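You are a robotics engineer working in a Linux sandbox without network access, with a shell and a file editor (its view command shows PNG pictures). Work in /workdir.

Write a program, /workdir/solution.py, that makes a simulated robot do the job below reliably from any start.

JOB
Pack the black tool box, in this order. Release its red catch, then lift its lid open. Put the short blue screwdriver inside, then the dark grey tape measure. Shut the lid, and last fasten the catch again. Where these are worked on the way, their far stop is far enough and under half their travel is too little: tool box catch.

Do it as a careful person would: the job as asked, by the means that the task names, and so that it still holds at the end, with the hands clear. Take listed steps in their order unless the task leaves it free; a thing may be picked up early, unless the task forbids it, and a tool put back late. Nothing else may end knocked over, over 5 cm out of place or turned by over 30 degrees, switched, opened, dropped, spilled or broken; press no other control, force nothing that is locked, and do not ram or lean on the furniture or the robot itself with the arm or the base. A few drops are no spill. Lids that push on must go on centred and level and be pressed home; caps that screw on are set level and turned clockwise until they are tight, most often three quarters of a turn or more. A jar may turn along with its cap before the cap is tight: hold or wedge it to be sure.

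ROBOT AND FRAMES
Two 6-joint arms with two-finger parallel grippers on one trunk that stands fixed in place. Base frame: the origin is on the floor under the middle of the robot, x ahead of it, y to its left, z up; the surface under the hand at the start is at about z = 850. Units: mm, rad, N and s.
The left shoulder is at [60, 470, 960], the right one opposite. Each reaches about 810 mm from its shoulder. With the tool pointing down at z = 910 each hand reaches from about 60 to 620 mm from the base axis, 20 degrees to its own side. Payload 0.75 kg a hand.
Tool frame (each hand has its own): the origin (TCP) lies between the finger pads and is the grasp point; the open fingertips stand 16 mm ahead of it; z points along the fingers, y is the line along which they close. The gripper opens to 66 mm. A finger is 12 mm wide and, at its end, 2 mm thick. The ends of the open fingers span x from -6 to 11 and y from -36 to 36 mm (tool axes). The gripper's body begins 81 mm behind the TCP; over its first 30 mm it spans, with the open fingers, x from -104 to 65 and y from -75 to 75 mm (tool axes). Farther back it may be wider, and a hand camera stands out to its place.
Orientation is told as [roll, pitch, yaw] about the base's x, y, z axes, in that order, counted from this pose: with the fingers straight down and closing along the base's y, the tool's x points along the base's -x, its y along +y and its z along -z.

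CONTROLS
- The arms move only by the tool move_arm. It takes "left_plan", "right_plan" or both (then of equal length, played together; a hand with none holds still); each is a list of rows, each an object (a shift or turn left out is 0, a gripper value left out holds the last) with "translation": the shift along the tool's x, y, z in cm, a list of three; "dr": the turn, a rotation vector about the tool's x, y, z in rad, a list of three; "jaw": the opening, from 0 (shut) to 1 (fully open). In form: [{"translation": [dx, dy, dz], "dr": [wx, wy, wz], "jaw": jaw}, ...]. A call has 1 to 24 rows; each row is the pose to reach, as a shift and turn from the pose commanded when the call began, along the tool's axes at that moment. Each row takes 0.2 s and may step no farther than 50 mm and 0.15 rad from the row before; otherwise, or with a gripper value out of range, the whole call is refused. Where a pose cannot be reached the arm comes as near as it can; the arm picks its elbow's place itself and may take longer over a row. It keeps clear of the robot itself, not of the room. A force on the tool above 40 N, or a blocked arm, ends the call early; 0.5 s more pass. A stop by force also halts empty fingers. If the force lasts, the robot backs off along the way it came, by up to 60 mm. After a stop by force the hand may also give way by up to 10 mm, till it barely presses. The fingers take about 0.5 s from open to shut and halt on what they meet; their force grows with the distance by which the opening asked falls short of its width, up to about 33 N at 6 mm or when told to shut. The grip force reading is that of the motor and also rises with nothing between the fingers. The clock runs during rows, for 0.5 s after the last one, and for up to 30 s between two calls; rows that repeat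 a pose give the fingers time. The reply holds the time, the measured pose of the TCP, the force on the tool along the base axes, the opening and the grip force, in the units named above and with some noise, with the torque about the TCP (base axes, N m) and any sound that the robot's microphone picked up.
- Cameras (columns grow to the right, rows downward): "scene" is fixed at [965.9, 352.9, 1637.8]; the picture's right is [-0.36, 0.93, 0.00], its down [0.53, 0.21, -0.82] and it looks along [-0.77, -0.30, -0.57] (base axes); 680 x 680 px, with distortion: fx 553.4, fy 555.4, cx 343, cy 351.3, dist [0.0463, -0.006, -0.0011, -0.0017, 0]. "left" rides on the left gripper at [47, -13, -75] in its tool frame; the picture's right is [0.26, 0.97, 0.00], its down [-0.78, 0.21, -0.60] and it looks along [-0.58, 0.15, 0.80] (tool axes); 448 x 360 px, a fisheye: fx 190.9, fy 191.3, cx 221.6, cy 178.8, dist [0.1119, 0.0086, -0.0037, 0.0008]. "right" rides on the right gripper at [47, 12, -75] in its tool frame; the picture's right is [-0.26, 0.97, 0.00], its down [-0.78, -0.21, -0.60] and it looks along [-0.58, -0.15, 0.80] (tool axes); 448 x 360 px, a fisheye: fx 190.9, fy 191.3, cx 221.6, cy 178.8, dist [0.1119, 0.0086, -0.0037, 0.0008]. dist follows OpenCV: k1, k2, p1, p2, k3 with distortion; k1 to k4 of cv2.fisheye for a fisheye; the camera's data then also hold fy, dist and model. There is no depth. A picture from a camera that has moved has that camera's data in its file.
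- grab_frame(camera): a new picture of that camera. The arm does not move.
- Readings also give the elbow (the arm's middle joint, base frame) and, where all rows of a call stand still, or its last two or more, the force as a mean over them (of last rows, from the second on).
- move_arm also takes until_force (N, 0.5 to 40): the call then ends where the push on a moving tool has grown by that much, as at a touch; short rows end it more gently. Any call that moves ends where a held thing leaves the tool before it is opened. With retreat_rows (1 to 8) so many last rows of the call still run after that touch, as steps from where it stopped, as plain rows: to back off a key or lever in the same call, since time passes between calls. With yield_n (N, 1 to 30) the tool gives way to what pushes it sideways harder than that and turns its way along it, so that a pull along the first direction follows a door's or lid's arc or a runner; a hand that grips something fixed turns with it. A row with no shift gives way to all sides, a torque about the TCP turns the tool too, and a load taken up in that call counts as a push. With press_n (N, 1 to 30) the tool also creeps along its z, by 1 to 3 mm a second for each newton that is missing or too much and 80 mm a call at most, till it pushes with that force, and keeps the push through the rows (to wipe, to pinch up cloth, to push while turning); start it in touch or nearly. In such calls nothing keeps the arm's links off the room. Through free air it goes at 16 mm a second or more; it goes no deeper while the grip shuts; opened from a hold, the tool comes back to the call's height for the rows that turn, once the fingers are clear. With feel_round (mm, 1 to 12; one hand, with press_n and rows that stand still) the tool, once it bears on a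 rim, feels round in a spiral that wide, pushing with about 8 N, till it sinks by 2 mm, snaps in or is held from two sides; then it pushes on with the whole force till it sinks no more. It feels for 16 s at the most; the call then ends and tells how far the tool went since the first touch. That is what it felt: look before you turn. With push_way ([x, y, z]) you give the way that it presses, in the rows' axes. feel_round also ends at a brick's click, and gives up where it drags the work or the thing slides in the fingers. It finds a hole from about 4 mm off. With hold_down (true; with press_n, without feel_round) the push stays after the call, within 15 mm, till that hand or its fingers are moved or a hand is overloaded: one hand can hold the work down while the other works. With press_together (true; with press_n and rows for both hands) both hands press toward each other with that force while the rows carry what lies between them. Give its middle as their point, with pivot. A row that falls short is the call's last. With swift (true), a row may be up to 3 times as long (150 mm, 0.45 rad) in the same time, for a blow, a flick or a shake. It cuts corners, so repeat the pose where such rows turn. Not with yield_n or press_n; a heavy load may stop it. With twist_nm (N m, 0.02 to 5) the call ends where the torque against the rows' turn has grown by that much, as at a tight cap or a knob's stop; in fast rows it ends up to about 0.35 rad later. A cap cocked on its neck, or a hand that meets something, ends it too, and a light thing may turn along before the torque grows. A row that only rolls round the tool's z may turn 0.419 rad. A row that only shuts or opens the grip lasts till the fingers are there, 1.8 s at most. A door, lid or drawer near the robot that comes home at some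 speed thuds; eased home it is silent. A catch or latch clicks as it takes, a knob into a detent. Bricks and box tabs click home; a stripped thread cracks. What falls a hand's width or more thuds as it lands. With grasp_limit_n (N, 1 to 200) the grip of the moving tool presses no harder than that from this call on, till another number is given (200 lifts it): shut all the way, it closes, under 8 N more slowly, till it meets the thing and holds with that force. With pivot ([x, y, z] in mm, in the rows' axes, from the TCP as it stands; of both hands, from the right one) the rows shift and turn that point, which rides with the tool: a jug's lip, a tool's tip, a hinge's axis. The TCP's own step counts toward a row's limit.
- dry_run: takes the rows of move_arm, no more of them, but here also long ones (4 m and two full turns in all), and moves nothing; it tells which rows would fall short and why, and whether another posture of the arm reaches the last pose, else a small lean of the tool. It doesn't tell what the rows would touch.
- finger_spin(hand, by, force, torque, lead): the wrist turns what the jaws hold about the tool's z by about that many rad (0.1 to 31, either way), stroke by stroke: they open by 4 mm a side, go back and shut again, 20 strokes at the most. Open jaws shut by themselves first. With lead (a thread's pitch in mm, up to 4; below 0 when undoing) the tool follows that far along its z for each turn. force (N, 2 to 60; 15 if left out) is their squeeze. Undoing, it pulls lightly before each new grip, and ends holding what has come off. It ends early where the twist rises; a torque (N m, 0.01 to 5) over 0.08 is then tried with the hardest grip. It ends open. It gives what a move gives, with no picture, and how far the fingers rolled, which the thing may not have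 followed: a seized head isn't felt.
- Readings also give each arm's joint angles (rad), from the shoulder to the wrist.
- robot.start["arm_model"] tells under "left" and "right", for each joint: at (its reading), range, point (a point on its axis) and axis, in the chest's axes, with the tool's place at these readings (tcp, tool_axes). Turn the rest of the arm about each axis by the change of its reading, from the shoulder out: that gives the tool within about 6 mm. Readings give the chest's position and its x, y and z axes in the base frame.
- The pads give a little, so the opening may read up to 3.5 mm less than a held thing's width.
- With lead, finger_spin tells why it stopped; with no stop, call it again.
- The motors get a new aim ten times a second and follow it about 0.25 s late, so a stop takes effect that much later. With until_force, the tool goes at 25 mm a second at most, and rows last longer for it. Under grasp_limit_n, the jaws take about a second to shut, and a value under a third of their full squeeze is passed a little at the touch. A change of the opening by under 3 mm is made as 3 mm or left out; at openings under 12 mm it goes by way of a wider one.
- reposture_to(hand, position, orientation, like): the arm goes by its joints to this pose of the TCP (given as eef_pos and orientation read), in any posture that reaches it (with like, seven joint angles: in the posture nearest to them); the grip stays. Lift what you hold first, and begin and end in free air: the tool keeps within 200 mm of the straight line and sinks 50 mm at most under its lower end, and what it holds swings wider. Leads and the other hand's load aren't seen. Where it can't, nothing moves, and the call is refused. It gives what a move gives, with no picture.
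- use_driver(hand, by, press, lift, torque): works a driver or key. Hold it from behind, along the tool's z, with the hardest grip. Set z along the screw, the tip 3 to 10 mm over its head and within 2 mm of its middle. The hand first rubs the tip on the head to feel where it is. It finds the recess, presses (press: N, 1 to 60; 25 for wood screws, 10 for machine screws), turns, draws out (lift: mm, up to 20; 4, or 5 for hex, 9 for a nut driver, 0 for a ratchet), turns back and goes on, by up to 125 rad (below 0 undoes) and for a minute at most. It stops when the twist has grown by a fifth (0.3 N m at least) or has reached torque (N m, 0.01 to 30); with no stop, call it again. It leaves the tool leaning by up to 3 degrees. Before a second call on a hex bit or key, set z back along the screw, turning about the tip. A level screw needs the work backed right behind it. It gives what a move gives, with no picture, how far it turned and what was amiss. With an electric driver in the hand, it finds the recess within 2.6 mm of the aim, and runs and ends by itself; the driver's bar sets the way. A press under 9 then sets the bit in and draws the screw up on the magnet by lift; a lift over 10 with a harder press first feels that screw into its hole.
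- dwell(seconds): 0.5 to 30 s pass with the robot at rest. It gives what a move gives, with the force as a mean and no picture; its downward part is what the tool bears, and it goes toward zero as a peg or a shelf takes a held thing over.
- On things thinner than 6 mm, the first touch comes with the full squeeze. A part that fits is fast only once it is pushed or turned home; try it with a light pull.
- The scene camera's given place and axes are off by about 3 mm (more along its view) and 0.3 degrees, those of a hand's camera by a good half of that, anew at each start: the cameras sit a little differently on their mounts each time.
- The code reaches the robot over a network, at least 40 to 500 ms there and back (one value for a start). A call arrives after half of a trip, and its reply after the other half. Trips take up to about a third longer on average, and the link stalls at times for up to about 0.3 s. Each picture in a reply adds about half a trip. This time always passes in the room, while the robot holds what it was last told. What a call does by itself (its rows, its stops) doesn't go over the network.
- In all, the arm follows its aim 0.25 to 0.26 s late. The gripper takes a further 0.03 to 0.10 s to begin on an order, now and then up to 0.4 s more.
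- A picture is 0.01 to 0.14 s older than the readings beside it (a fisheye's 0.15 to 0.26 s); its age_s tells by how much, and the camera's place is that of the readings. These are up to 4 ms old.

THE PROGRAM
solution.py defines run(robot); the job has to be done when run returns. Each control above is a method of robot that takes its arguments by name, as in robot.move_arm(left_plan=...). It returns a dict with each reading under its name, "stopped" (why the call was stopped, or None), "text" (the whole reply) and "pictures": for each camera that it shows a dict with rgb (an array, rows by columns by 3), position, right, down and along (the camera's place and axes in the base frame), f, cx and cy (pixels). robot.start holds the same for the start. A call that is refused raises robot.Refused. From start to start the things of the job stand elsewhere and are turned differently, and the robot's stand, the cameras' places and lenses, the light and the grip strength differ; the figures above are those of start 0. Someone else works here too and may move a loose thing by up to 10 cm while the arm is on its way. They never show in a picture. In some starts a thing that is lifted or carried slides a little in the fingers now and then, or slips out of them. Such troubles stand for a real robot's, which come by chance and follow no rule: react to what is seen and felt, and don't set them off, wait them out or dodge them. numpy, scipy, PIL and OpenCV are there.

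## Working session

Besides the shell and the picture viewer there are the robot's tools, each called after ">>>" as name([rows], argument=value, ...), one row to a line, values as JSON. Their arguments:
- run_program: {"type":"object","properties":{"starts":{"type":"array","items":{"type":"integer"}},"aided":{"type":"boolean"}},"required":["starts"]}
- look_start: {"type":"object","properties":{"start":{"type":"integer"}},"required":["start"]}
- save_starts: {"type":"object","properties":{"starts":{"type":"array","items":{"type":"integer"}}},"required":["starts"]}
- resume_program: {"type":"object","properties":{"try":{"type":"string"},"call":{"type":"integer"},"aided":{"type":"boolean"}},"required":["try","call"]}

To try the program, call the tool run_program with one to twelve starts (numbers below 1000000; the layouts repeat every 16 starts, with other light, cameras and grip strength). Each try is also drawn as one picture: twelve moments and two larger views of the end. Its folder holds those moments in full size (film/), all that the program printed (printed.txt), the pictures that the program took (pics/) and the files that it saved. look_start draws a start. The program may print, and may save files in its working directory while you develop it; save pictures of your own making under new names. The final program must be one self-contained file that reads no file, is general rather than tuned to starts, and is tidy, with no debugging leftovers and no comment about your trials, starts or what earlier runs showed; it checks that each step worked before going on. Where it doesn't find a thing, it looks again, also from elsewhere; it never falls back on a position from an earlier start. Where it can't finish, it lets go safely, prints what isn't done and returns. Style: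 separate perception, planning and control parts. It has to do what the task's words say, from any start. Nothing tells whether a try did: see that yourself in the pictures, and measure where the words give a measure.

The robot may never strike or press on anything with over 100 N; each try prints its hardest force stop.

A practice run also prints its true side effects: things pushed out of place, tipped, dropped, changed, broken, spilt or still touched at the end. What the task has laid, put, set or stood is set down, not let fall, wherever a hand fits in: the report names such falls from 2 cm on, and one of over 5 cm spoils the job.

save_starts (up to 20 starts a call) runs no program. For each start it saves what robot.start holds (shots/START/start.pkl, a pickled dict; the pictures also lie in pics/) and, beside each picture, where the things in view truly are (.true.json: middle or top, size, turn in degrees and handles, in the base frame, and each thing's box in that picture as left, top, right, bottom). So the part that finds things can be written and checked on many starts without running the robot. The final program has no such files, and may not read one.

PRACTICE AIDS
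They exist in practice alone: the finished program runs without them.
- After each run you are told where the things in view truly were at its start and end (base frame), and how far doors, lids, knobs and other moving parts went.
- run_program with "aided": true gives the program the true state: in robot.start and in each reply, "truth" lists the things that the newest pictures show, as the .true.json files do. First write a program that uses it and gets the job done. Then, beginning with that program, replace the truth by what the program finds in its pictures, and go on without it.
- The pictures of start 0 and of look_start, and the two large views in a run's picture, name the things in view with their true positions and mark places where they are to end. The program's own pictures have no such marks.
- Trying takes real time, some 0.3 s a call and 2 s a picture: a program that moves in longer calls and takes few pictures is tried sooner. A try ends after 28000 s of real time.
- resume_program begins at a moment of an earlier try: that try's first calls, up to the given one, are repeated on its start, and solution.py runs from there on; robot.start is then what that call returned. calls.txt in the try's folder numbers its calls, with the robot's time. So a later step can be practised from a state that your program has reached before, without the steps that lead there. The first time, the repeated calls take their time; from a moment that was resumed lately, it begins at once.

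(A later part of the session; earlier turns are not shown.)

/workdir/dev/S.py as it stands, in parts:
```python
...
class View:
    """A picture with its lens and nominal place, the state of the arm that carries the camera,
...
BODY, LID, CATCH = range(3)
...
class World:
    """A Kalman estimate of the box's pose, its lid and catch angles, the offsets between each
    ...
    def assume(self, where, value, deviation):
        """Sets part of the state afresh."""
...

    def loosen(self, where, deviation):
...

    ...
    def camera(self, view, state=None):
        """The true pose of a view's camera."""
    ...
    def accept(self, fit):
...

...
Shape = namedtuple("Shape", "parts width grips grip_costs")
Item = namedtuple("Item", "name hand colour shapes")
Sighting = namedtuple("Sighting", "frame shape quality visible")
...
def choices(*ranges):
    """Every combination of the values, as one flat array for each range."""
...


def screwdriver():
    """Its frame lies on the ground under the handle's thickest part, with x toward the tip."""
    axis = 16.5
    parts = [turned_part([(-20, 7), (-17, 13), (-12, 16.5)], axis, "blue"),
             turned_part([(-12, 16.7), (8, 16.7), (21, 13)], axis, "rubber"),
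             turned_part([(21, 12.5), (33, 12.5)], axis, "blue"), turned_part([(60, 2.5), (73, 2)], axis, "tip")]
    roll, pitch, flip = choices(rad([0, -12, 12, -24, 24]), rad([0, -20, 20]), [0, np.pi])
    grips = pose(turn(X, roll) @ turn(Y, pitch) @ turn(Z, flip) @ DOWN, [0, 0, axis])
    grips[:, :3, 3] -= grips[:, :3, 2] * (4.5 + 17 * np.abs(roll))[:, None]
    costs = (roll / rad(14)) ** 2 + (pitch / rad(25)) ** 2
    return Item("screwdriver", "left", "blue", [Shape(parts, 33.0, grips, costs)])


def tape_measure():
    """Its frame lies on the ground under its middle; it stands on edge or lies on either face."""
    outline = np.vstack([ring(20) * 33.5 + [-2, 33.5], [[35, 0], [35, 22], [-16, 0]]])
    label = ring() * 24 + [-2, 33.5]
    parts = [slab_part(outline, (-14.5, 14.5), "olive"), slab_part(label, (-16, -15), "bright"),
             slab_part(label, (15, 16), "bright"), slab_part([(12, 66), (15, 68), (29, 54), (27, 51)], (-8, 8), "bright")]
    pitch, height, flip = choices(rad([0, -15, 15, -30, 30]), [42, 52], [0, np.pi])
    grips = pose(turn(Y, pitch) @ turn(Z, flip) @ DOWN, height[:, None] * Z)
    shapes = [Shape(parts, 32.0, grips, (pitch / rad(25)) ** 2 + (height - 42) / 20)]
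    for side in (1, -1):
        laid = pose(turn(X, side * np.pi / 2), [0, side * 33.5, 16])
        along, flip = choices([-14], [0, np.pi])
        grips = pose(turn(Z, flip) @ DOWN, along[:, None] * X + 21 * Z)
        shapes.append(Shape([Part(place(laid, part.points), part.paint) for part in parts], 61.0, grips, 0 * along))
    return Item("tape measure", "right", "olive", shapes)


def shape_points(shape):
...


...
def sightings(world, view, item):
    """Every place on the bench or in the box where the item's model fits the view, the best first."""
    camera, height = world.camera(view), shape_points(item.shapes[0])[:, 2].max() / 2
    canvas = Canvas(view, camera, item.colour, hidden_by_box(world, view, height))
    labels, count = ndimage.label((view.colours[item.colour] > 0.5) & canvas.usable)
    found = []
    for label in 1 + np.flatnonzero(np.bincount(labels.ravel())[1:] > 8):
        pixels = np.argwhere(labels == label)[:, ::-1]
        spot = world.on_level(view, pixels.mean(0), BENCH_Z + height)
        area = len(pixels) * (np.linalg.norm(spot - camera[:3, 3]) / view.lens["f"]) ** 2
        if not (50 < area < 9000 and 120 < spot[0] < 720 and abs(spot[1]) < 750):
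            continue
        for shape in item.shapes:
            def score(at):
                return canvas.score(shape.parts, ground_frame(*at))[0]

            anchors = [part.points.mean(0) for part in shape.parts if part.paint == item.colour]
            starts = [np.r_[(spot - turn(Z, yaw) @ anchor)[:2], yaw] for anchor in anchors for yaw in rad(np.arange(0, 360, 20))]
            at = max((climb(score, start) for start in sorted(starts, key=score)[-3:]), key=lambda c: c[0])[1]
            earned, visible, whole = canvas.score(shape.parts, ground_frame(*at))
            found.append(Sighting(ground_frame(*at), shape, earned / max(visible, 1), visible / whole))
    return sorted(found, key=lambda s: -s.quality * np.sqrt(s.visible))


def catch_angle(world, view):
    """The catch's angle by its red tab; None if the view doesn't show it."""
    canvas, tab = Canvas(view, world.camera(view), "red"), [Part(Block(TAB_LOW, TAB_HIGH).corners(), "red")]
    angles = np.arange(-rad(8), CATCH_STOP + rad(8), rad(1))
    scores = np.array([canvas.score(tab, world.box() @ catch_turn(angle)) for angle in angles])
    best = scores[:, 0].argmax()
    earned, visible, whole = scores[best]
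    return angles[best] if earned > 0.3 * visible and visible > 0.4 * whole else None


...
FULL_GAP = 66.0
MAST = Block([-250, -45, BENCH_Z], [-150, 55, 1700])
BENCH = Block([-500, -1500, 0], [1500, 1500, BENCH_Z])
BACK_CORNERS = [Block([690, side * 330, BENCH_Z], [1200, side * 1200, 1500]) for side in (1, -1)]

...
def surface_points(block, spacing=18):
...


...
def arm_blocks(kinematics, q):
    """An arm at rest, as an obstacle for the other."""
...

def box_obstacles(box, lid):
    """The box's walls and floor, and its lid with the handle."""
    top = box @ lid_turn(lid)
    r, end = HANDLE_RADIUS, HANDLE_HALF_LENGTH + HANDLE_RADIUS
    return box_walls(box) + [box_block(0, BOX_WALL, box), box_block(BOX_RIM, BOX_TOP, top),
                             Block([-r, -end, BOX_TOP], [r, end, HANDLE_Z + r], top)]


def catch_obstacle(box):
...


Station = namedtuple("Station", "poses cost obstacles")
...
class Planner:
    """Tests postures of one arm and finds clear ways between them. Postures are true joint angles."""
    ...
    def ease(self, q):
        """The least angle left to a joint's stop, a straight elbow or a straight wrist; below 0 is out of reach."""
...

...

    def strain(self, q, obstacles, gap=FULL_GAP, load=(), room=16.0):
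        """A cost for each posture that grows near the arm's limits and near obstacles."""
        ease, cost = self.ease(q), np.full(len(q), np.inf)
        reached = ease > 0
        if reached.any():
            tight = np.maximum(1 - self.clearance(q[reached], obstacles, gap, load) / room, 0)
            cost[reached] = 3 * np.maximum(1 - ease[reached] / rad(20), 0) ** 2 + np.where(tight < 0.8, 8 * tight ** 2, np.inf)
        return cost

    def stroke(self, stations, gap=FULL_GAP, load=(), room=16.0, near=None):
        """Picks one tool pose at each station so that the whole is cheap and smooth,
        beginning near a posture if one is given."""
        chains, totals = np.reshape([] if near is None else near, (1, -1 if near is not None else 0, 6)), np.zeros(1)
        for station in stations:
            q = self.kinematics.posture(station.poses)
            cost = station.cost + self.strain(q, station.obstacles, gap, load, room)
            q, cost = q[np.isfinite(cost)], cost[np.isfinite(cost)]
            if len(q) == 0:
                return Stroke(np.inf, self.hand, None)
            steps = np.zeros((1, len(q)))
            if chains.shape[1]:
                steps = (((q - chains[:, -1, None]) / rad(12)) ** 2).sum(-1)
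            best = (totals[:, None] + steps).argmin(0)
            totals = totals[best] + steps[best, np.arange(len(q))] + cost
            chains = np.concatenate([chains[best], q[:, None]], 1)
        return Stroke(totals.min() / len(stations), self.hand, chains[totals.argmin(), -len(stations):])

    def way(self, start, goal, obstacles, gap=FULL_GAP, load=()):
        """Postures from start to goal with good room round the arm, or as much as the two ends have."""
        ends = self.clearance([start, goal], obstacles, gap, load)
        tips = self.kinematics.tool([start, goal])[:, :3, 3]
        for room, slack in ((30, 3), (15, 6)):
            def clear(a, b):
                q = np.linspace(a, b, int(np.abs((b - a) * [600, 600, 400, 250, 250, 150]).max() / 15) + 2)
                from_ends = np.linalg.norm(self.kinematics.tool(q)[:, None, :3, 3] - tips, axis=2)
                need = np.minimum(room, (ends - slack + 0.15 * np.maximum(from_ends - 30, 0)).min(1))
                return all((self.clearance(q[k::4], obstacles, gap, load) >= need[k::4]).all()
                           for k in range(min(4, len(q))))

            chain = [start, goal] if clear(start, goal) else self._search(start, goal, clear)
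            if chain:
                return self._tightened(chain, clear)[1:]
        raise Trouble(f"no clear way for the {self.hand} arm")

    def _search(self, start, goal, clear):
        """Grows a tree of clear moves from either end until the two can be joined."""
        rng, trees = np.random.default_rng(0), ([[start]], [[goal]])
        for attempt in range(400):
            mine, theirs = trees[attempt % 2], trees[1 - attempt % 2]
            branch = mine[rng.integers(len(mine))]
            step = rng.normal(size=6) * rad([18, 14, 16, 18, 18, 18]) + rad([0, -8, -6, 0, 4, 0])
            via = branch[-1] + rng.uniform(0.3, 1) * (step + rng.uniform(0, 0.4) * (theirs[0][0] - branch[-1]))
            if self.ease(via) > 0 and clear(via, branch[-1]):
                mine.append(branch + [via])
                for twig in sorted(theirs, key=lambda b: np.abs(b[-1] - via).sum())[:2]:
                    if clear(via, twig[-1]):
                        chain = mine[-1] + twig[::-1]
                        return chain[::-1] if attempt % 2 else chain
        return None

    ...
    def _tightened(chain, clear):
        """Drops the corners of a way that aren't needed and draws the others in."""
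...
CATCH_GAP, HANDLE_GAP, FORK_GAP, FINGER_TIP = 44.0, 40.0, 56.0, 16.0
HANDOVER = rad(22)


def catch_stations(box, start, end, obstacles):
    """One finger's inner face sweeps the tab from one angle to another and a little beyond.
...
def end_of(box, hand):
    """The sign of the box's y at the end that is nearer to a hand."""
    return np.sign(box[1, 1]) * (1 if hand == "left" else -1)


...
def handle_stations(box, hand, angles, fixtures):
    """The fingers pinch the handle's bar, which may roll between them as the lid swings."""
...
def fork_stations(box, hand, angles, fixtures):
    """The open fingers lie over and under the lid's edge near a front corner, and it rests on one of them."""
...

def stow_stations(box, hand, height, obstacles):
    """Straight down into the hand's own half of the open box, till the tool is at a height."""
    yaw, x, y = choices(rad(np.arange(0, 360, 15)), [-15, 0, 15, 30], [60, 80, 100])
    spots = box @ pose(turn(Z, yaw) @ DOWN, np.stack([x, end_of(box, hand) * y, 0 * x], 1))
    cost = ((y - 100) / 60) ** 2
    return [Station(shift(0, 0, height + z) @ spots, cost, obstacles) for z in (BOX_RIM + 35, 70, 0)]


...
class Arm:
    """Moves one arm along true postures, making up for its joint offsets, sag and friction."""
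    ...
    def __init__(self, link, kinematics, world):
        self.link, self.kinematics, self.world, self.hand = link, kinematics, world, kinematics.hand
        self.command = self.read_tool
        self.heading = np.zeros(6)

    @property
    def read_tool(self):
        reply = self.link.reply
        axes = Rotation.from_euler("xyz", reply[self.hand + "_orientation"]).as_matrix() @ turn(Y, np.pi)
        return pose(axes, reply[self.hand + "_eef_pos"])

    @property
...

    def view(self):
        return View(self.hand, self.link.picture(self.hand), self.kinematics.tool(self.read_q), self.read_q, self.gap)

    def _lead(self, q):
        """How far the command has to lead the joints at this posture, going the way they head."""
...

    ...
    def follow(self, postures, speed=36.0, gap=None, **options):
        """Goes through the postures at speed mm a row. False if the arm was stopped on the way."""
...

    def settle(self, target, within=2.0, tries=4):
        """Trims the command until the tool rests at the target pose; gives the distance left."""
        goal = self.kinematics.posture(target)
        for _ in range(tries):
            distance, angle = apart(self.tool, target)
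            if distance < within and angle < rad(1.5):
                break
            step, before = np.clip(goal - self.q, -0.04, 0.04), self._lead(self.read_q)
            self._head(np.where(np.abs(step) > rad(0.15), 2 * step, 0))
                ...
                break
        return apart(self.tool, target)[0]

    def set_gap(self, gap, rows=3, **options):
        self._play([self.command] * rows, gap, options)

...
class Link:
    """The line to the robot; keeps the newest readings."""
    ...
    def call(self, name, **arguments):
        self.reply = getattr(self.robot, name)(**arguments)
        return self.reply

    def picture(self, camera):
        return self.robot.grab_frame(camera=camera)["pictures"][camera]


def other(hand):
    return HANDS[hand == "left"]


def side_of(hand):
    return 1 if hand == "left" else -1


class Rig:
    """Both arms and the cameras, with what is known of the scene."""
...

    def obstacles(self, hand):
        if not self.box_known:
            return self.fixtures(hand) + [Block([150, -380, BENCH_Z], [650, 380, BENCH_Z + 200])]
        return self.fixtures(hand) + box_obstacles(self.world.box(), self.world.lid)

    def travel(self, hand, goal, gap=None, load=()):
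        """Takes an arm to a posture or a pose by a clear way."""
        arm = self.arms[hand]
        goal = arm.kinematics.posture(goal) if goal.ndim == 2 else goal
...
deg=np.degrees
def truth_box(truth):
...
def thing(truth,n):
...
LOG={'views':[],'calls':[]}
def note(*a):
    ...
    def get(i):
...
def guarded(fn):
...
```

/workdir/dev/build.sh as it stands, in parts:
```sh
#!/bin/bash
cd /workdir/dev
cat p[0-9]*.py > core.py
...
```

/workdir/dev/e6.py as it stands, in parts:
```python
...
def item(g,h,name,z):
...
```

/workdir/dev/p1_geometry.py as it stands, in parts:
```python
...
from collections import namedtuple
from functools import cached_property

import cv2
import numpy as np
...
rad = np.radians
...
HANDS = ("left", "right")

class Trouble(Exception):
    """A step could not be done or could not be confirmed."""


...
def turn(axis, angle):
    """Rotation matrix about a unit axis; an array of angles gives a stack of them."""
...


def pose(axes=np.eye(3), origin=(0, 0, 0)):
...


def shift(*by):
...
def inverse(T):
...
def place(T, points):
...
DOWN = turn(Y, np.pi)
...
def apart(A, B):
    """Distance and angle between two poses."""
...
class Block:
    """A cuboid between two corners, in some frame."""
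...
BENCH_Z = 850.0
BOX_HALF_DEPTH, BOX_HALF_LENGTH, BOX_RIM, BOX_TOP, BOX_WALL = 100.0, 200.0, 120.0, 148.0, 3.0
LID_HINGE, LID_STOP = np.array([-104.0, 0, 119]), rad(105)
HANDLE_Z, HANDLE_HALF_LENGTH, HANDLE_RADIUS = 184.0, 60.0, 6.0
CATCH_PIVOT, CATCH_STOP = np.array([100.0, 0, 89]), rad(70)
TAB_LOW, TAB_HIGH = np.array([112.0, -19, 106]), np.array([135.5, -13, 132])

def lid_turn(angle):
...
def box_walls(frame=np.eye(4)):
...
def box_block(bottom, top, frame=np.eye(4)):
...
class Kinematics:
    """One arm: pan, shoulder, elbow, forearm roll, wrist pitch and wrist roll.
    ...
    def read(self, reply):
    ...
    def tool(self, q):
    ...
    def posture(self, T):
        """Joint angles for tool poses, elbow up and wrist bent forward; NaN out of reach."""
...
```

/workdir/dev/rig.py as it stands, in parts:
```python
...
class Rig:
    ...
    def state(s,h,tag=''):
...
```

View /workdir/tmp/a.png

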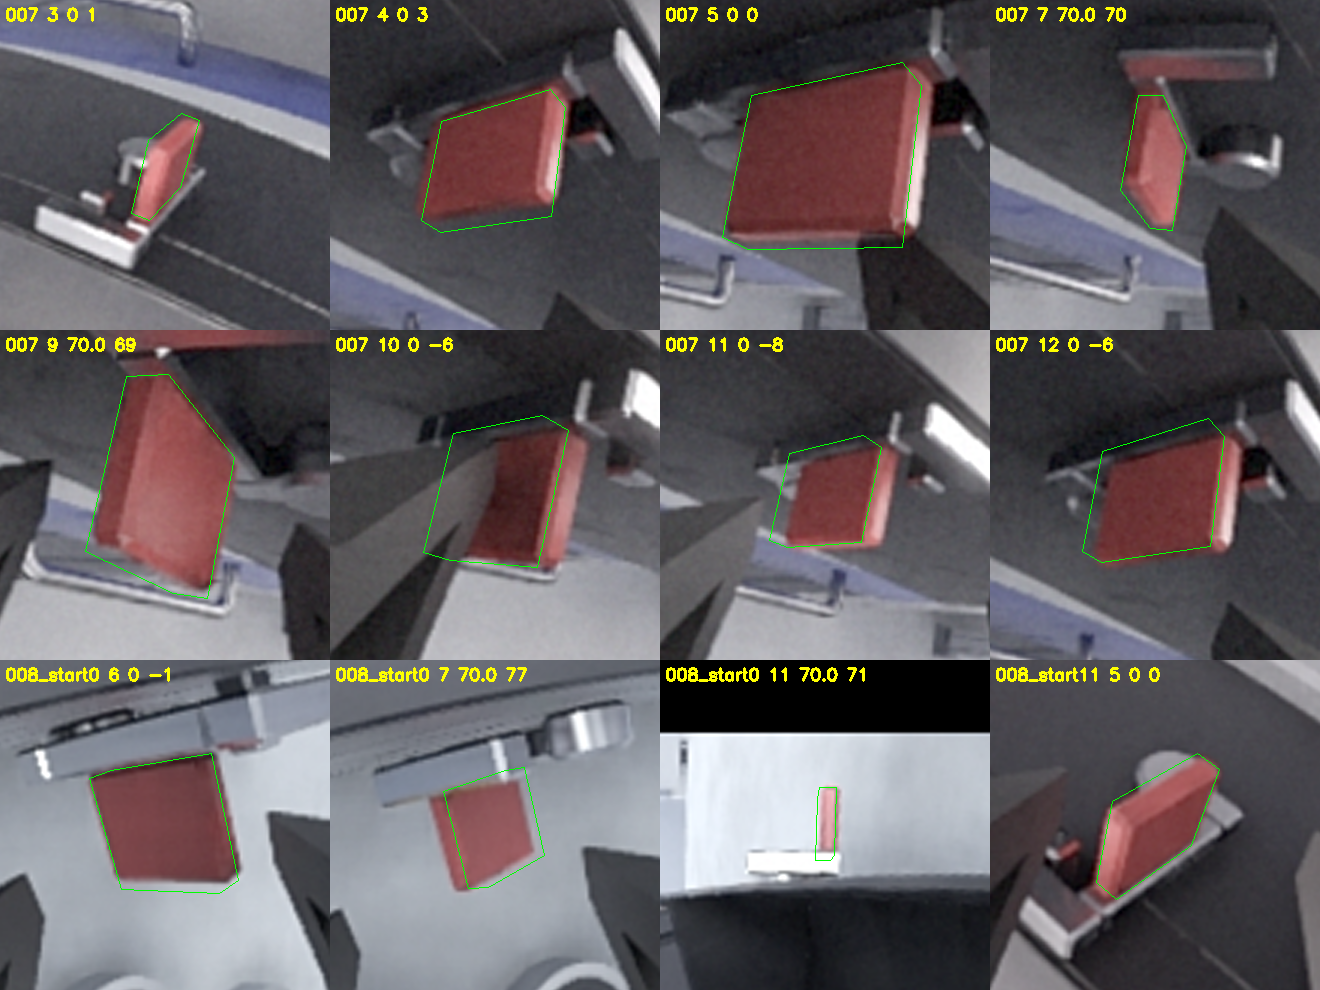

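```bash
cd /workdir/dev; python3 - <<'E'
s=open('p1_geometry.py').read()
s=s.replace("np.array([135.5, -13, 132])","np.array([135.0, -13, 132])")
s=s.replace('''class Trouble(''','''def other(hand):
    return HANDS[hand == "left"]


def side_of(hand):
    return 1 if hand == "left" else -1


class Trouble(''')
open('p1_geometry.py','w').write(s)

s=open('p2c_things.py').read()
s=s.replace('''        area = len(pixels) * (np.linalg.norm(spot - camera[:3, 3]) / view.lens["f"]) ** 2
        if not (50 < area < 9000 and 120 < spot[0] < 720 and abs(spot[1]) < 750):
            continue
''','''        distance = np.linalg.norm(spot - camera[:3, 3])
        area = len(pixels) * (distance / view.lens["f"]) ** 2
        steep = camera[2, 3] - spot[2] > 0.45 * distance
        if not (steep and item.patch / 25 < area < item.patch and 120 < spot[0] < 700 and abs(spot[1]) < 750):
            continue
''')
s=s.replace('"name hand colour shapes"','"name hand colour patch shapes"').replace('"left", "blue", [','"left", "blue", 1200, [').replace('"right", "olive", shapes','"right", "olive", 8000, shapes')
s=s.replace('''    return sorted(found, key=lambda s: -s.quality * np.sqrt(s.visible))''','''    return sorted((s for s in found if s.quality > 0.3 and s.visible > 0.45), key=lambda s: -s.quality * s.visible)''')
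open('p2c_things.py','w').write(s)

s=open('p3b_strokes.py').read()
s=s.replace('''np.sign(box[1, 1]) * (1 if hand == "left" else -1)''','np.sign(box[1, 1]) * side_of(hand)')
s=s[:s.index("def stow_stations")]
s=s.replace("HANDOVER = rad(22)","HANDOVER = rad(22)\nGRIP_PLAY, RELEASE_PLAY, HIGH_HOVER, LOW_HOVER = 22.0, 14.0, 120.0, 55.0")
s+='''def look_station(point, distance, obstacles):
    """The hand points at a spot from above."""
    bearing, tilt, yaw = choices(rad(np.arange(0, 360, 45)), rad([0, 12, 25]), rad(np.arange(0, 360, 30)))
    poses = pose(turn(Z, bearing) @ turn(Y, tilt) @ turn(Z, yaw - bearing) @ DOWN, point) @ shift(0, 0, -distance)
    return Station(poses, (tilt / rad(20)) ** 2, obstacles)


def pick_stations(grip, obstacles):
    """Along the fingers to a grip, and then straight up."""
    poses = [grip @ shift(0, 0, -back) for back in (HIGH_HOVER, LOW_HOVER, 0)] + [shift(0, 0, 70) @ grip]
    return [Station(T[None], 0, obstacles) for T in poses]


def stow_stations(box, hand, grip, obstacles):
    """Straight down into the hand's own half of the open box, till the thing it holds meets the floor."""
    yaw, x, y = choices(rad(np.arange(0, 360, 15)), [-30, -10, 10, 30, 50], [60, 90, 120, 150])
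    spots = box @ pose(turn(Z, yaw), np.stack([x, end_of(box, hand) * y, 0 * x], 1)) @ grip
    return [Station(shift(0, 0, z) @ spots, ((y - 105) / 80) ** 2, obstacles) for z in (BOX_RIM + 40, 80, BOX_WALL + 2)]


def bounding_block(shape, frame):
    points = shape_points(shape)
    return Block(points.min(0), points.max(0), frame)


def load_points(shape, grip):
    """A held thing's surface in the tool frame."""
    return surface_points(bounding_block(shape, inverse(grip)), 25)


def in_box(box, sighting):
    x, y, _ = place(inverse(box), sighting.frame[:3, 3])
    return abs(x) < BOX_HALF_DEPTH and abs(y) < BOX_HALF_LENGTH


'''
open('p3b_strokes.py','w').write(s)

s=open('p4_control.py').read()
s=s.replace('''        self.command = self.read_tool
        self.heading = np.zeros(6)

    @property
    def read_tool(self):
        reply = self.link.reply
        axes = Rotation.from_euler("xyz", reply[self.hand + "_orientation"]).as_matrix() @ turn(Y, np.pi)
        return pose(axes, reply[self.hand + "_eef_pos"])
''','''        self.heading = np.zeros(6)
        self.anchor()

    def anchor(self):
        """Reckons the commanded pose afresh from the readings; the arm has to hang free."""
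        self.command = self.kinematics.tool(self.read_q + self._lead(self.read_q))
''')
s=s.replace('''    def view(self):
        return View(self.hand, self.link.picture(self.hand), self.kinematics.tool(self.read_q), self.read_q, self.gap)
''','''    def view(self, screens):
        picture = self.link.picture(self.hand)
        return View(self.hand, picture, screens, self.kinematics.tool(self.read_q), self.read_q, self.gap)

    def blocks(self):
        return arm_blocks(self.kinematics, self.q)
''')
s=s.replace('''    def settle(self, target, within=2.0, tries=4):
        """Trims the command until the tool rests at the target pose; gives the distance left."""
        goal = self.kinematics.posture(target)
        for _ in range(tries):
''','''    def settle(self, goal, within=2.0, tries=4):
        """Trims the command until the arm rests in the posture; gives the distance left at the tool."""
        target = self.kinematics.tool(goal)
        for _ in range(tries):
''')
s=s.replace('''    def set_gap(''','''    def push_home(self, goal):
        """Trims toward a posture that lies just beyond a stop, for as long as the hand still gains way."""
        left = self.settle(goal, tries=0)
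        for _ in range(3):
            before, left = left, self.settle(goal, tries=1)
            if before - left < 2:
                break

    def set_gap(''')
s=s.replace('''                self.command = self.read_tool
                return False''','''                self.heading = np.zeros(6)
                self.anchor()
                return False''')
s=s.replace('''        self.reply = getattr(self.robot, name)(**arguments)
        return self.reply
''','''        try:
            self.reply = getattr(self.robot, name)(**arguments)
        except self.robot.Refused as refusal:
            raise Trouble(f"the robot refused a move: {refusal}") from None
        return self.reply
''')
open('p4_control.py','w').write(s)
E
cat > p5_rig.py <<'E'
class Rig:
    """Both arms and the cameras, with what is known of the scene."""

    def __init__(self, robot):
        self.link = Link(robot)
        kinematics = {hand: Kinematics(hand, robot.start) for hand in HANDS}
        self.world = World(kinematics)
        self.arms = {hand: Arm(self.link, kinematics[hand], self.world) for hand in HANDS}
        self.planners = {hand: Planner(kinematics[hand], self.world) for hand in HANDS}
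        self.box_found = False

    def fixtures(self, hand):
        """What a hand has to keep clear of, the bench and the box aside."""
        return [MAST, *BACK_CORNERS, *self.arms[other(hand)].blocks()]

    def obstacles(self, hand):
        """What a hand has to keep clear of on its way."""
        if not self.box_found:
            return self.fixtures(hand) + [BENCH_THINGS, BOX_AREA]
        box = self.world.box()
        return self.fixtures(hand) + box_obstacles(box, self.world.lid) + [BENCH_THINGS, catch_obstacle(box)]

    def travel(self, hand, goal, gap=None, load=()):
        """Takes an arm to a posture by a clear way."""
        arm = self.arms[hand]
        if not arm.follow(self.planners[hand].way(arm.q, goal, self.obstacles(hand), load=load), gap=gap):
            raise Trouble(f"the {hand} arm was stopped on its way")
        arm.anchor()

    def park(self, hand, swing=0.0):
        """Holds a hand high at its own side."""
        arm = self.arms[hand]
        goal = rad([side_of(hand) * swing, -17, 83, 0, 114, 0])
        if np.abs(goal - arm.q).max() > rad(6):
            self.travel(hand, goal)

    def withdraw(self, hand):
        """Draws a hand back along its fingers, as far as the arm allows."""
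        arm = self.arms[hand]
        postures = arm.kinematics.posture(np.array([arm.tool @ shift(0, 0, -back) for back in range(10, 71, 10)]))
        postures = postures[np.cumprod(self.planners[hand].ease(postures) > -rad(2)) > 0]
        if len(postures):
            arm.follow(postures, 12)

    def scene_view(self):
        return View("scene", self.link.picture("scene"), [block for arm in self.arms.values() for block in arm.blocks()])

    def hand_view(self, hand):
        return self.arms[hand].view(self.arms[other(hand)].blocks())

    def align(self, view):
        """Refines the box's place and the arm's offsets by a hand's view; False if the box isn't as expected."""
        self.world.loosen(World.OFFSETS[view.name], rad(0.25))
        fit = self.world.fit([view])
        if fit is None or fit.share < 0.55 or fit.surprise > 6:
            return False
        self.world.accept(fit)
        return True

    def look_down(self, hand, point, distance):
        """A hand's view of a spot on the bench; None if the arm can't get there."""
        station = look_station([*point[:2], BENCH_Z], distance, self.obstacles(hand))
        stroke = self.planners[hand].stroke([station], room=40, near=self.arms[hand].q, stiffness=0.03)
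        if stroke.postures is None:
            return None
        self.travel(hand, stroke.postures[0], gap=FULL_GAP)
        return self.hand_view(hand)

    def overviews(self):
        """Views in which to search for the box, each from another place or with the arms elsewhere."""
        for swing in (0, 50):
            for hand in HANDS:
                self.park(hand, swing)
            yield self.scene_view()
        for hand in HANDS:
            for x in (230, 480):
                view = self.look_down(hand, [x, 0], 330)
                if view:
                    yield view
            self.park(hand)

    def find_box(self, lids):
        """Finds the box afresh, with its lid at one of the given angles, and has each hand sight it."""
        world = self.world
        for view in self.overviews():
            fits = []
            for lid in lids:
                world.assume(World.LID_ANGLE, lid, 1e-4)
                fits.append(world.find_box(view))
            fit = max(filter(None, fits), key=lambda fit: fit.score, default=None)
            if fit and fit.share > 0.6 and fit.score > 35:
                world.accept(fit)
                self.box_found = True
                if all(self._sight_box(hand) for hand in HANDS):
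                    return
        raise Trouble("the tool box can't be found")

    def _sight_box(self, hand):
        """Looks at the box in several postures, which shows how far the arm's readings are off."""
        self.park(other(hand))
        box, side, good = self.world.box(), side_of(hand), 0
        frame = box @ pose(turn(Z, 0 if box[0, 0] > 0 else np.pi))
        for (x, y, z), (roll, pitch, yaw) in SIGHTING_POSES:
            axes = Rotation.from_euler("xyz", [side * roll, pitch, side * yaw], degrees=True).as_matrix() @ DOWN
            q = self.arms[hand].kinematics.posture(frame @ pose(axes, [x, side * y, z]))
            if good < 3 and np.isfinite(self.planners[hand].strain(q[None], self.obstacles(hand), room=100)[0]):
                self.travel(hand, q, gap=FULL_GAP)
                good += self.align(self.hand_view(hand))
        self.park(hand)
        return good > 0

    def take_up(self, hand, stations, gap):
        """Begins a stroke: goes to its first station, sights the box from there, and enters the second.

        stations is called for the stations as the newest estimate has them. Gives the postures from the second on.
        """
        arm, near = self.arms[hand], None
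        for looks in range(4):
            stroke = self.planners[hand].stroke(stations(), gap, near=near)
            if stroke.postures is None:
                raise Trouble(f"the {hand} arm can't reach its work")
            if looks and apart(arm.tool, arm.kinematics.tool(stroke.postures[0]))[0] < 25:
                if arm.follow(stroke.postures[:2], 12) and arm.settle(stroke.postures[1]) < 6:
                    return stroke.postures[1:]
                break
            near = stroke.postures[0]
            self.travel(hand, near, gap)
            if not self.align(self.hand_view(hand)):
                raise Trouble("the box doesn't look as expected")
        raise Trouble(f"the {hand} hand didn't get to its place")

    def box_nudged(self):
        self.world.loosen(World.BOX, [2.5, 2.5, 0, rad(0.7)])


E
cat > p6_job.py <<'E'
# ======================================================================================
# The job
# ======================================================================================

class CatchWork:
    """Releases and fastens the catch."""

    def __init__(self, rig):
        self.rig, self.world = rig, rig.world

    def turn_to(self, goal):
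        """Pushes the catch to one of its stops, until a picture shows it there."""
        for tolerance in rad([7, 7, 12]):
            hand = self._push(goal)
            if abs(self._measure(hand) - goal) < tolerance:
                self.world.assume(World.CATCH_ANGLE, goal, rad(1))
                return
        raise Trouble("the catch doesn't reach its stop")

    def _push(self, goal):
        rig = self.rig
        start = np.clip(self.world.catch + rad(-10 if goal else 10), 0, CATCH_STOP)

        def stations(hand):
            box = self.world.box()
            return catch_stations(box, start, goal, [MAST, BENCH, *BACK_CORNERS, *box_obstacles(box, 0)])

        hand = min(HANDS, key=lambda hand: rig.planners[hand].stroke(stations(hand), CATCH_GAP).cost)
        rig.park(other(hand))
        arm, postures = rig.arms[hand], rig.take_up(hand, lambda: stations(hand), CATCH_GAP)
        if arm.follow(postures[1:-2], 7):
            arm.push_home(postures[-3])
            arm.follow(postures[-2:], 12)
        else:
            rig.withdraw(hand)
        rig.box_nudged()
        return hand

    def _measure(self, hand):
        view = self.rig.hand_view(hand)
        angle = catch_angle(self.world, view)
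        if angle is None:
            self.rig.park(hand)
            angle = catch_angle(self.world, self.rig.scene_view())
            if angle is None:
                raise Trouble("the catch isn't to be seen")
        self.world.assume(World.CATCH_ANGLE, np.clip(angle, 0, CATCH_STOP), rad(5))
        self.rig.align(view)
        return np.clip(self.world.catch, 0, CATCH_STOP)


class LidWork:
    """Opens and shuts the lid, which falls when let go. The handle is out of reach on much of its way,
    so one hand works the lowest part by the handle and the other carries the lid's edge through the rest."""

    def __init__(self, rig):
        self.rig, self.world = rig, rig.world

    def open(self):
        if self.world.lid > LID_STOP / 2:
            return
        lifter, carrier = self._share()
        self.rig.park(carrier)
        self._swing_handle(lifter, self._take_handle(lifter, HANDOVER))
        try:
            postures = self._take_edge(carrier, LID_STOP)
        except Trouble:
            self.rig.withdraw(carrier)
            self._lower_handle(lifter)
            raise
        self.rig.arms[carrier].follow([self._swung(carrier, rad(4))], 6)
        self._let_go(lifter)
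        self.rig.park(lifter)
        self._swing_edge(carrier, postures[1:-1])
        self.rig.arms[carrier].follow(postures[-1:], 15)
        self._confirm(carrier, LID_STOP)

    def shut(self):
        if self.world.lid < LID_STOP / 2:
            return
        lifter, carrier = self._share()
        self.rig.park(lifter)
        postures = self._take_edge(carrier, HANDOVER)
        self._swing_edge(carrier, postures[1:-1])
        self.world.assume(World.LID_ANGLE, HANDOVER - rad(5), rad(2))
        try:
            self._take_handle(lifter, 0)
            self._swing_handle(lifter, [self._swung(lifter, rad(4))])
        except Trouble:
            self.rig.withdraw(lifter)
            self.rig.park(lifter)
            self._swing_edge(carrier, postures[-2::-1])
            self.world.assume(World.LID_ANGLE, LID_STOP, rad(1))
            raise
        self.rig.arms[carrier].follow(postures[-1:], 15)
        self._lower_handle(lifter)
        self._confirm(lifter, 0)

    def _share(self):
        """The hand for the handle and the hand for the edge."""
        box, fixtures, planners = self.world.box(), [MAST, BENCH_THINGS, *BACK_CORNERS], self.rig.planners

        def cost(lifter):
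            lift = planners[lifter].stroke(handle_stations(box, lifter, (0, HANDOVER), fixtures), HANDLE_GAP)
            carry = planners[other(lifter)].stroke(fork_stations(box, other(lifter), (HANDOVER, LID_STOP), fixtures), FORK_GAP)
            return lift.cost + carry.cost

        lifter = min(HANDS, key=cost)
        return lifter, other(lifter)

    def _swung(self, hand, angle):
        """The posture in which a hand has gone round the hinge by an angle."""
        arm, box = self.rig.arms[hand], self.world.box()
        q = arm.kinematics.posture(box @ lid_turn(angle) @ inverse(box) @ arm.tool)
        return arm.q if np.isnan(q).any() else q

    def _take_edge(self, hand, goal):
        fixtures = self.rig.fixtures(hand) + [BENCH]
        return self.rig.take_up(hand, lambda: fork_stations(self.world.box(), hand, (self.world.lid, goal), fixtures), FORK_GAP)

    def _swing_edge(self, hand, postures):
        arm = self.rig.arms[hand]
        if not arm.follow(postures, 12):
            raise Trouble("the lid doesn't follow")
        arm.settle(postures[-1], within=5, tries=2)
        self.rig.box_nudged()

    def _take_handle(self, hand, goal):
        fixtures, arm = self.rig.fixtures(hand), self.rig.arms[hand]
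        postures = self.rig.take_up(hand, lambda: handle_stations(self.world.box(), hand, (self.world.lid, goal), fixtures), HANDLE_GAP)
        arm.set_gap(0)
        self._check_handle(hand)
        return postures[1:-1]

    def _check_handle(self, hand):
        if not HANDLE_RADIUS < self.rig.arms[hand].gap < 3 * HANDLE_RADIUS:
            self.rig.arms[hand].set_gap(HANDLE_GAP)
            raise Trouble("the handle isn't between the fingers")

    def _swing_handle(self, hand, postures):
        """Moves the hand that holds the handle, and reckons the lid's angle from where it gets to."""
        arm, box = self.rig.arms[hand], self.world.box()
        if arm.follow(postures, 7):
            arm.settle(postures[-1], within=4, tries=3)
        x, _, z = place(inverse(box), arm.tool[:3, 3]) - LID_HINGE
        angle = np.arctan2(z, x) - np.arctan2(HANDLE_Z - LID_HINGE[2], -LID_HINGE[0])
        self.world.assume(World.LID_ANGLE, max(angle, 0), rad(2))
        self.rig.box_nudged()
        self._check_handle(hand)

    def _lower_handle(self, hand):
        steps = np.linspace(0, -self.world.lid - rad(1), 5)[1:]
        self._swing_handle(hand, [self._swung(hand, step) for step in steps])
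        self._let_go(hand)

    def _let_go(self, hand):
        self.rig.arms[hand].set_gap(HANDLE_GAP)
        self.rig.withdraw(hand)

    def _confirm(self, hand, angle):
        self.world.assume(World.LID_ANGLE, angle, 1e-4)
        if not self.rig.align(self.rig.hand_view(hand)):
            raise Trouble("the lid isn't where it should be")


class Stowing:
    """Finds a loose thing, picks it up and sets it down in the open box."""

    def __init__(self, rig):
        self.rig, self.world = rig, rig.world
        self.stowed = []

    def stow(self, item):
        last_place = None
        for _ in range(6):
            sighting = self._find(item, last_place)
            last_place = sighting.frame[:3, 3]
            held = self._pick(item, sighting)
            if held is None:
                continue
            hand, shape, grip = held
            if self._put(hand, shape, grip):
                sighting = self._find(item, self.rig.arms[hand].tool[:3, 3], self.rig.hand_view(hand))
                if in_box(self.world.box(), sighting):
                    self.stowed.append(bounding_block(sighting.shape, sighting.frame))
                    self.rig.park(hand)
                    return
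            last_place = self.rig.arms[hand].tool[:3, 3]
        raise Trouble(f"the {item.name} doesn't stay in the hand")

    def _views(self, item, last_place):
        """Views of where the thing was last, of the bench round the box, and into the box."""
        box = self.world.box()
        for hand in (item.hand, other(item.hand)):
            self.rig.park(other(hand))
            end = place(box, [0, end_of(box, hand) * BOX_HALF_LENGTH, 0])
            beside = [end + [x, side_of(hand) * y, 0] for x, y in
                      ((0, 150), (140, 120), (-110, 120), (50, 330), (0, -100), (210, -100), (-160, -100))]
            for point in ([] if last_place is None else [last_place]) + beside:
                yield self.rig.look_down(hand, point, 270)
            self.rig.park(hand)
            yield self.rig.scene_view()

    def _find(self, item, last_place, view=None):
        for view in filter(None, chain([view], self._views(item, last_place))):
            for sighting in sightings(self.world, view, item):
                return sighting
        raise Trouble(f"the {item.name} can't be found")

    def _surroundings(self, hand):
        obstacles = box_obstacles(self.world.box(), self.world.lid, floor=False)
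        return obstacles + [catch_obstacle(self.world.box())] + self.rig.fixtures(hand) + self.stowed

    def _stow_stroke(self, hand, shape, grip):
        stations = stow_stations(self.world.box(), hand, grip, self._surroundings(hand))
        return self.rig.planners[hand].stroke(stations, shape.width + RELEASE_PLAY, load_points(shape, grip), room=30,
                                              near=self.rig.arms[hand].q, stiffness=0.02)

    def _pick_stroke(self, hand, sighting, grip):
        stations = pick_stations(sighting.frame @ grip, self._surroundings(hand))
        return self.rig.planners[hand].stroke(stations, min(sighting.shape.width + GRIP_PLAY, FULL_GAP), room=14)

    def _choose_grip(self, item, sighting):
        """The hand and the grip that serve best both for picking up and for setting down."""
        shape = sighting.shape
        for hand in (item.hand, other(item.hand)):
            costs = shape.grip_costs + [self._pick_stroke(hand, sighting, grip).cost for grip in shape.grips]
            best, least = None, np.inf
            for k in np.argsort(costs)[:10]:
                if costs[k] + 0.5 < least:
                    total = costs[k] + self._stow_stroke(hand, shape, shape.grips[k]).cost
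                    best, least = (k, total) if total < least else (best, least)
            if best is not None:
                return hand, shape.grips[best]
        raise Trouble(f"the {item.name} lies where no hand can grip it")

    def _pick(self, item, sighting):
        """Closes in on the thing, looking again at each stage. Gives hand, shape and grip, or None if it got away."""
        rig, stage, grip = self.rig, 0, None
        for _ in range(8):
            if grip is None:
                hand, grip = self._choose_grip(item, sighting)
                arm, gap = rig.arms[hand], min(sighting.shape.width + GRIP_PLAY, FULL_GAP)
                rig.park(other(hand))
            postures = self._pick_stroke(hand, sighting, grip).postures
            if postures is None:
                grip = None
                continue
            if stage == 2:
                break
            rig.travel(hand, postures[stage], gap, low=True)
            seen = nearest(sightings(self.world, rig.hand_view(hand), item), sighting, 160)
            if seen is None:
                return None
            distance, angle = apart(seen.frame, sighting.frame)
            if distance > 20 or angle > rad(25) or seen.shape is not sighting.shape:
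                stage, grip = 0, None
            elif stage == 0 or (distance < 8 and seen.visible > 0.8):
                stage += 1
            sighting = seen
        else:
            return None
        if arm.follow(postures[1:3], 12):
            arm.settle(postures[2], tries=3)
            arm.set_gap(0, rows=4)
            grip = inverse(sighting.frame) @ arm.tool
            if self._holds(hand, sighting.shape) and arm.follow(postures[3:], 15) and self._holds(hand, sighting.shape):
                return hand, sighting.shape, grip
        arm.set_gap(gap)
        rig.withdraw(hand)
        return None

    def _holds(self, hand, shape):
        return abs(self.rig.arms[hand].gap - shape.width) < 11

    def _put(self, hand, shape, grip):
        """Carries the thing over the rim and lets go of it on the box's floor. False if it slipped on the way."""
        arm, postures = self.rig.arms[hand], self._stow_stroke(hand, shape, grip).postures
        if postures is None:
            raise Trouble("no room is found in the box")
        try:
            self.rig.travel(hand, postures[0], load=load_points(shape, grip), low=True)
        except Trouble:
            if self._holds(hand, shape):
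                raise
        if not self._holds(hand, shape):
            return False
        if arm.follow(postures[1:], 12):
            arm.settle(postures[-1], within=3, tries=2)
        held = self._holds(hand, shape)
        arm.set_gap(shape.width + RELEASE_PLAY)
        arm.follow(postures[-2::-1] if held else postures[:1], 20)
        return held


def run(robot):
    rig = Rig(robot)
    catch, lid, stowing = CatchWork(rig), LidWork(rig), Stowing(rig)
    steps = [("find the tool box", lambda: rig.find_box([0])),
             ("release the catch", lambda: catch.turn_to(CATCH_STOP)),
             ("open the lid", lid.open),
             ("put the screwdriver in", lambda: stowing.stow(screwdriver())),
             ("put the tape measure in", lambda: stowing.stow(tape_measure())),
             ("shut the lid", lid.shut),
             ("fasten the catch", lambda: catch.turn_to(0))]
    for name, step in steps:
        step()
    for hand in HANDS:
        rig.park(hand)
E
python3 - <<'E'
import os
os.chdir('/workdir/dev')
s=open('p1_geometry.py').read()
s=s.replace("from functools import cached_property\n","from functools import cached_property\nfrom itertools import chain\n")
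open('p1_geometry.py','w').write(s)
s=open('p3a_planning.py').read()
s=s.replace("BACK_CORNERS =","BENCH_THINGS = Block([180, -1500, 0], [1500, 1500, BENCH_Z + 45])\nBOX_AREA = Block([150, -380, BENCH_Z], [650, 380, BENCH_Z + 200])\nBACK_CORNERS =")
s=s.replace("def box_obstacles(box, lid):","def box_obstacles(box, lid, floor=True):").replace('''    return box_walls(box) + [box_block(0, BOX_WALL, box), box_block(BOX_RIM, BOX_TOP, top),
                             Block([-r, -end, BOX_TOP], [r, end, HANDLE_Z + r], top)]''','''    return box_walls(box) + [box_block(0, BOX_WALL, box)] * floor + [
        box_block(BOX_RIM, BOX_TOP, top), Block([-r, -end, BOX_TOP], [r, end, HANDLE_Z + r], top)]''')
s=s.replace("room=16.0, near=None):","room=14.0, near=None, stiffness=1.0):").replace("load=(), room=16.0):","load=(), room=14.0):")
s=s.replace("steps = (((q - chains[:, -1, None]) / rad(12)) ** 2).sum(-1)","steps = (((q - chains[:, -1, None]) / rad(12)) ** 2).sum(-1) * (stiffness if station is stations[0] else 1)")
s=s.replace("chain = [start","route = [start").replace("            if chain:\n                return self._tightened(chain, clear)","            if route:\n                return self._tightened(route, clear)")
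a=s.index("    def _search("); s=s[:a]+s[a:].replace("chain","route")
open('p3a_planning.py','w').write(s)
s=open('p3b_strokes.py').read()
s=s.replace("GRIP_PLAY, RELEASE","""SIGHTING_POSES = [([0, 260, 290], [0, 0, -60]), ([-110, 60, 260], [0, 0, -30]), ([-130, 30, 230], [-30, -20, 0]),
                  ([-60, 290, 260], [-20, 0, -70]), ([60, 320, 220], [-30, 0, -100])]
GRIP_PLAY, RELEASE""")
open('p3b_strokes.py','w').write(s)
s=open('p2c_things.py').read()
s=s.replace('''def catch_angle(''','''def nearest(found, earlier, within):
    """The best of the sightings that lie near an earlier one."""
    return next((s for s in found if apart(s.frame, earlier.frame)[0] < within), None)


def catch_angle(''')
open('p2c_things.py','w').write(s)
s=open('p5_rig.py').read()
s=s.replace('''    def obstacles(self, hand):
        """What a hand has to keep clear of on its way."""
        if not self.box_found:
            return self.fixtures(hand) + [BENCH_THINGS, BOX_AREA]
        box = self.world.box()
        return self.fixtures(hand) + box_obstacles(box, self.world.lid) + [BENCH_THINGS, catch_obstacle(box)]

    def travel(self, hand, goal, gap=None, load=()):''','''    def obstacles(self, hand, low=False):
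        """What a hand has to keep clear of on its way; low lets it go among the things on the bench."""
        box = self.world.box()
        of_box = box_obstacles(box, self.world.lid) + [catch_obstacle(box)] if self.box_found else [BOX_AREA]
        return self.fixtures(hand) + of_box + [BENCH] + [BENCH_THINGS] * (not low)

    def travel(self, hand, goal, gap=None, load=(), low=False):''').replace("goal, self.obstacles(hand), load=load)","goal, self.obstacles(hand, low), load=load)")
open('p5_rig.py','w').write(s)
E
cat > dbg.py <<'E'
from S import *
def wrap(cls,name,post=None):
    f=getattr(cls,name)
    def g(self,*a,**k):
        note(f'> {name}',*[x if isinstance(x,str) else (round(float(deg(x))) if np.isscalar(x) else getattr(x,'name','')) for x in a])
        r=f(self,*a,**k)
        if post: post(self,r,*a)
        return r
    setattr(cls,name,g)
def T(n): return thing(LOG.get('truth'),n)
for n in ('open','shut','_take_edge','_take_handle','_swing_edge','_lower_handle','_confirm'): wrap(LidWork,n)
wrap(LidWork,'_swing_handle',lambda s,r,*a: note('  lid est',deg(s.world.lid).round(1)))
wrap(CatchWork,'_push'); wrap(CatchWork,'_measure',lambda s,r,*a: note('  CATCH est',deg(r).round(1),'true',T('tool box catch').get('now')))
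for n in ('stow','_pick','_put','_find'): wrap(Stowing,n)
wrap(Stowing,'_choose_grip',lambda s,r,*a: note('  grip',r[0],r[1][:3,2:].T.round(2).tolist()))
wrap(Rig,'find_box')
_fit=World.fit
def fit(self,views,with_tab=True,tries=4000):
    f=_fit(self,views,with_tab,tries)
    if tries==4000:
        tb=truth_box(LOG['truth']) if T('tool box catch') and T('tool box lid') else None
        note('  FIT',f and np.round([f.share,f.score,f.surprise],2).tolist(),f and deg(f.state[4:6]).round(1).tolist(),'err',f and tb is not None and np.r_[f.state[:2]-tb[:2],deg((f.state[3]-tb[3]+np.pi)%(2*np.pi)-np.pi)].round(1).tolist())
    return f
World.fit=fit
_sightings=sightings
def sightings(world,view,item):
    r=_sightings(world,view,item); x=T('stubby screwdriver' if item.name[0]=='s' else 'tape measure')
    note('  SEE',item.name[:4],x.get('handles',[x.get('centre')])[0],x.get('yaw'),x.get('tilt'),[(s.frame[:2,3].round().tolist(),round(deg(np.arctan2(s.frame[1,0],s.frame[0,0]))),int(s.shape.width),round(float(s.quality),2),round(float(s.visible),2)) for s in r[:3]])
    return r
run=guarded(run)
E
./build.sh dbg.py; python3 -c "import S"
```

```text
(no output)
```

>>> run_program(starts=[0,11], aided=true)

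```text
start 0: the program ran to its end; ended at 265 s after 102 calls; force stops 0; side effects: none; picture: runs/009_start0/film.png
truly, at the start (base frame, mm): tool box catch middle [455.0, -68.0, 961.0], turned to 0.0 degrees (shut 0.0, open 70.0); tool box lid middle [346.0, -89.0, 996.0], turned to -0.0 degrees (shut 0.0, open 105.0); stubby screwdriver middle [274.0, 339.0, 866.0], turned 138.0 degrees; tool box middle [342.0, -90.0, 912.0], turned -165.0 degrees; tape measure middle [317.0, -409.0, 883.0], turned -82.0 degrees; press ram middle [720.0, 500.0, 1074.0], slid to -0.0 (shut 0.0, open 42.0); press lever middle [741.0, 440.0, 1227.0], turned to -0.0 degrees (shut 0.0, open 95.0)
truly, at the end (base frame, mm): tool box catch middle [450.0, -67.0, 961.0], turned to 0.0 degrees (shut 0.0, open 70.0); tool box lid middle [341.0, -89.0, 996.0], turned to -0.0 degrees (shut 0.0, open 105.0); tool box middle [337.0, -90.0, 912.0], turned -164.0 degrees; press ram middle [720.0, 500.0, 1074.0], slid to -0.0 (shut 0.0, open 42.0); press lever middle [741.0, 440.0, 1227.0], turned to -0.0 degrees (shut 0.0, open 95.0)
truly, parts that move: tool box catch turns from 0 (shut) to 70 (open) degrees: 0 at the start, 0 to 70 on the way, 0 at the end; tool box lid turns from 0 (shut) to 105 (open) degrees: -0 at the start, -0 to 105 on the way, -0 at the end; press ram slides from 0 (shut) to 42 (open) mm: -0 at the start, -0 to -0 on the way, -0 at the end; press lever turns from 0 (shut) to 95 (open) degrees: -0 at the start, -0 to -0 on the way, -0 at the end; bronze bush of cover one slides from 0 (shut) to 14 (open) mm: 0 at the start, 0 to 0 on the way, 0 at the end; right bench drawer slides from 0 (shut) to 380 (open) mm: 0 at the start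, 0 to 0 on the way, 0 at the end; parts scale tare button slides from 0 (shut) to 2 (open) mm: -0 at the start, -0 to -0 on the way, -0 at the end; heater switch turns from 0 (shut) to 90 (open) degrees: 0 at the start, 0 to 0 on the way, 0 at the end

start 11: the program ran to its end; ended at 176 s after 64 calls; force stops 1, the hardest at 40 N; side effects: none; picture: runs/009_start11/film.png
truly, at the start (base frame, mm): tool box catch middle [373.0, -41.0, 961.0], turned to 0.0 degrees (shut 0.0, open 70.0); tool box lid middle [484.0, -50.0, 996.0], turned to -0.0 degrees (shut 0.0, open 105.0); stubby screwdriver middle [459.0, 262.0, 866.0], turned -23.0 degrees; tool box middle [488.0, -50.0, 912.0], turned 0.0 degrees; tape measure middle [536.0, -304.0, 883.0], turned -4.0 degrees
truly, at the end (base frame, mm): tool box catch middle [381.0, -25.0, 938.0], turned to 70.0 degrees (shut 0.0, open 70.0); tool box lid middle [649.0, -49.0, 1063.0], turned to 105.0 degrees (shut 0.0, open 105.0); stubby screwdriver middle [506.0, 26.0, 869.0], turned 29.0 degrees; tool box middle [496.0, -48.0, 912.0], turned 0.0 degrees; tape measure middle [536.0, -304.0, 883.0], turned -4.0 degrees; shop rag middle [783.0, -352.0, 853.0], its own corners [[676.0, -255.0, 853.0], [684.0, -453.0, 853.0], [882.0, -445.0, 854.0], [875.0, -248.0, 853.0]], 100% lying open; grease tin middle [694.0, -100.0, 869.0], turned -90.0 degrees; right bench drawer middle [528.0, -118.0, 715.0], slid to 0.0 (shut 0.0, open 380.0); ball bearing middle [684.0, 20.0, 859.0], turned -90.0 degrees; parts scale tare button middle [894.0, -205.0, 869.0], slid to -0.0 (shut 0.0, open 2.0)
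truly, parts that move: tool box catch turns from 0 (shut) to 70 (open) degrees: 0 at the start, 0 to 70 on the way, 70 at the end; tool box lid turns from 0 (shut) to 105 (open) degrees: -0 at the start, -0 to 105 on the way, 105 at the end; right bench drawer slides from 0 (shut) to 380 (open) mm: 0 at the start, 0 to 0 on the way, 0 at the end; bronze bush of cover one slides from 0 (shut) to 14 (open) mm: 0 at the start, 0 to 0 on the way, 0 at the end; left bench drawer slides from 0 (shut) to 380 (open) mm: 0 at the start, 0 to 0 on the way, 0 at the end; bronze bush of cover two slides from 0 (shut) to 14 (open) mm: 0 at the start, 0 to 0 on the way, 0 at the end; heater switch turns from 0 (shut) to 90 (open) degrees: 0 at the start, 0 to 0 on the way, 0 at the end; parts scale tare button slides from 0 (shut) to 2 (open) mm: -0 at the start, -0 to -0 on the way, -0 at the end
Traceback (most recent call last):
  File "solution.py", line 1671, in g
    r=f(self,*a,**k)
  File "solution.py", line 1519, in _pick
    hand, grip = self._choose_grip(item, sighting)
                 ~~~~~~~~~~~~~~~~~^^^^^^^^^^^^^^^^
  File "solution.py", line 1671, in g
    r=f(self,*a,**k)
  File "solution.py", line 1512, in _choose_grip
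    raise Trouble(f"the {item.name} lies where no hand can grip it")
<run_path>.Trouble: the tape measure lies where no hand can grip it
```

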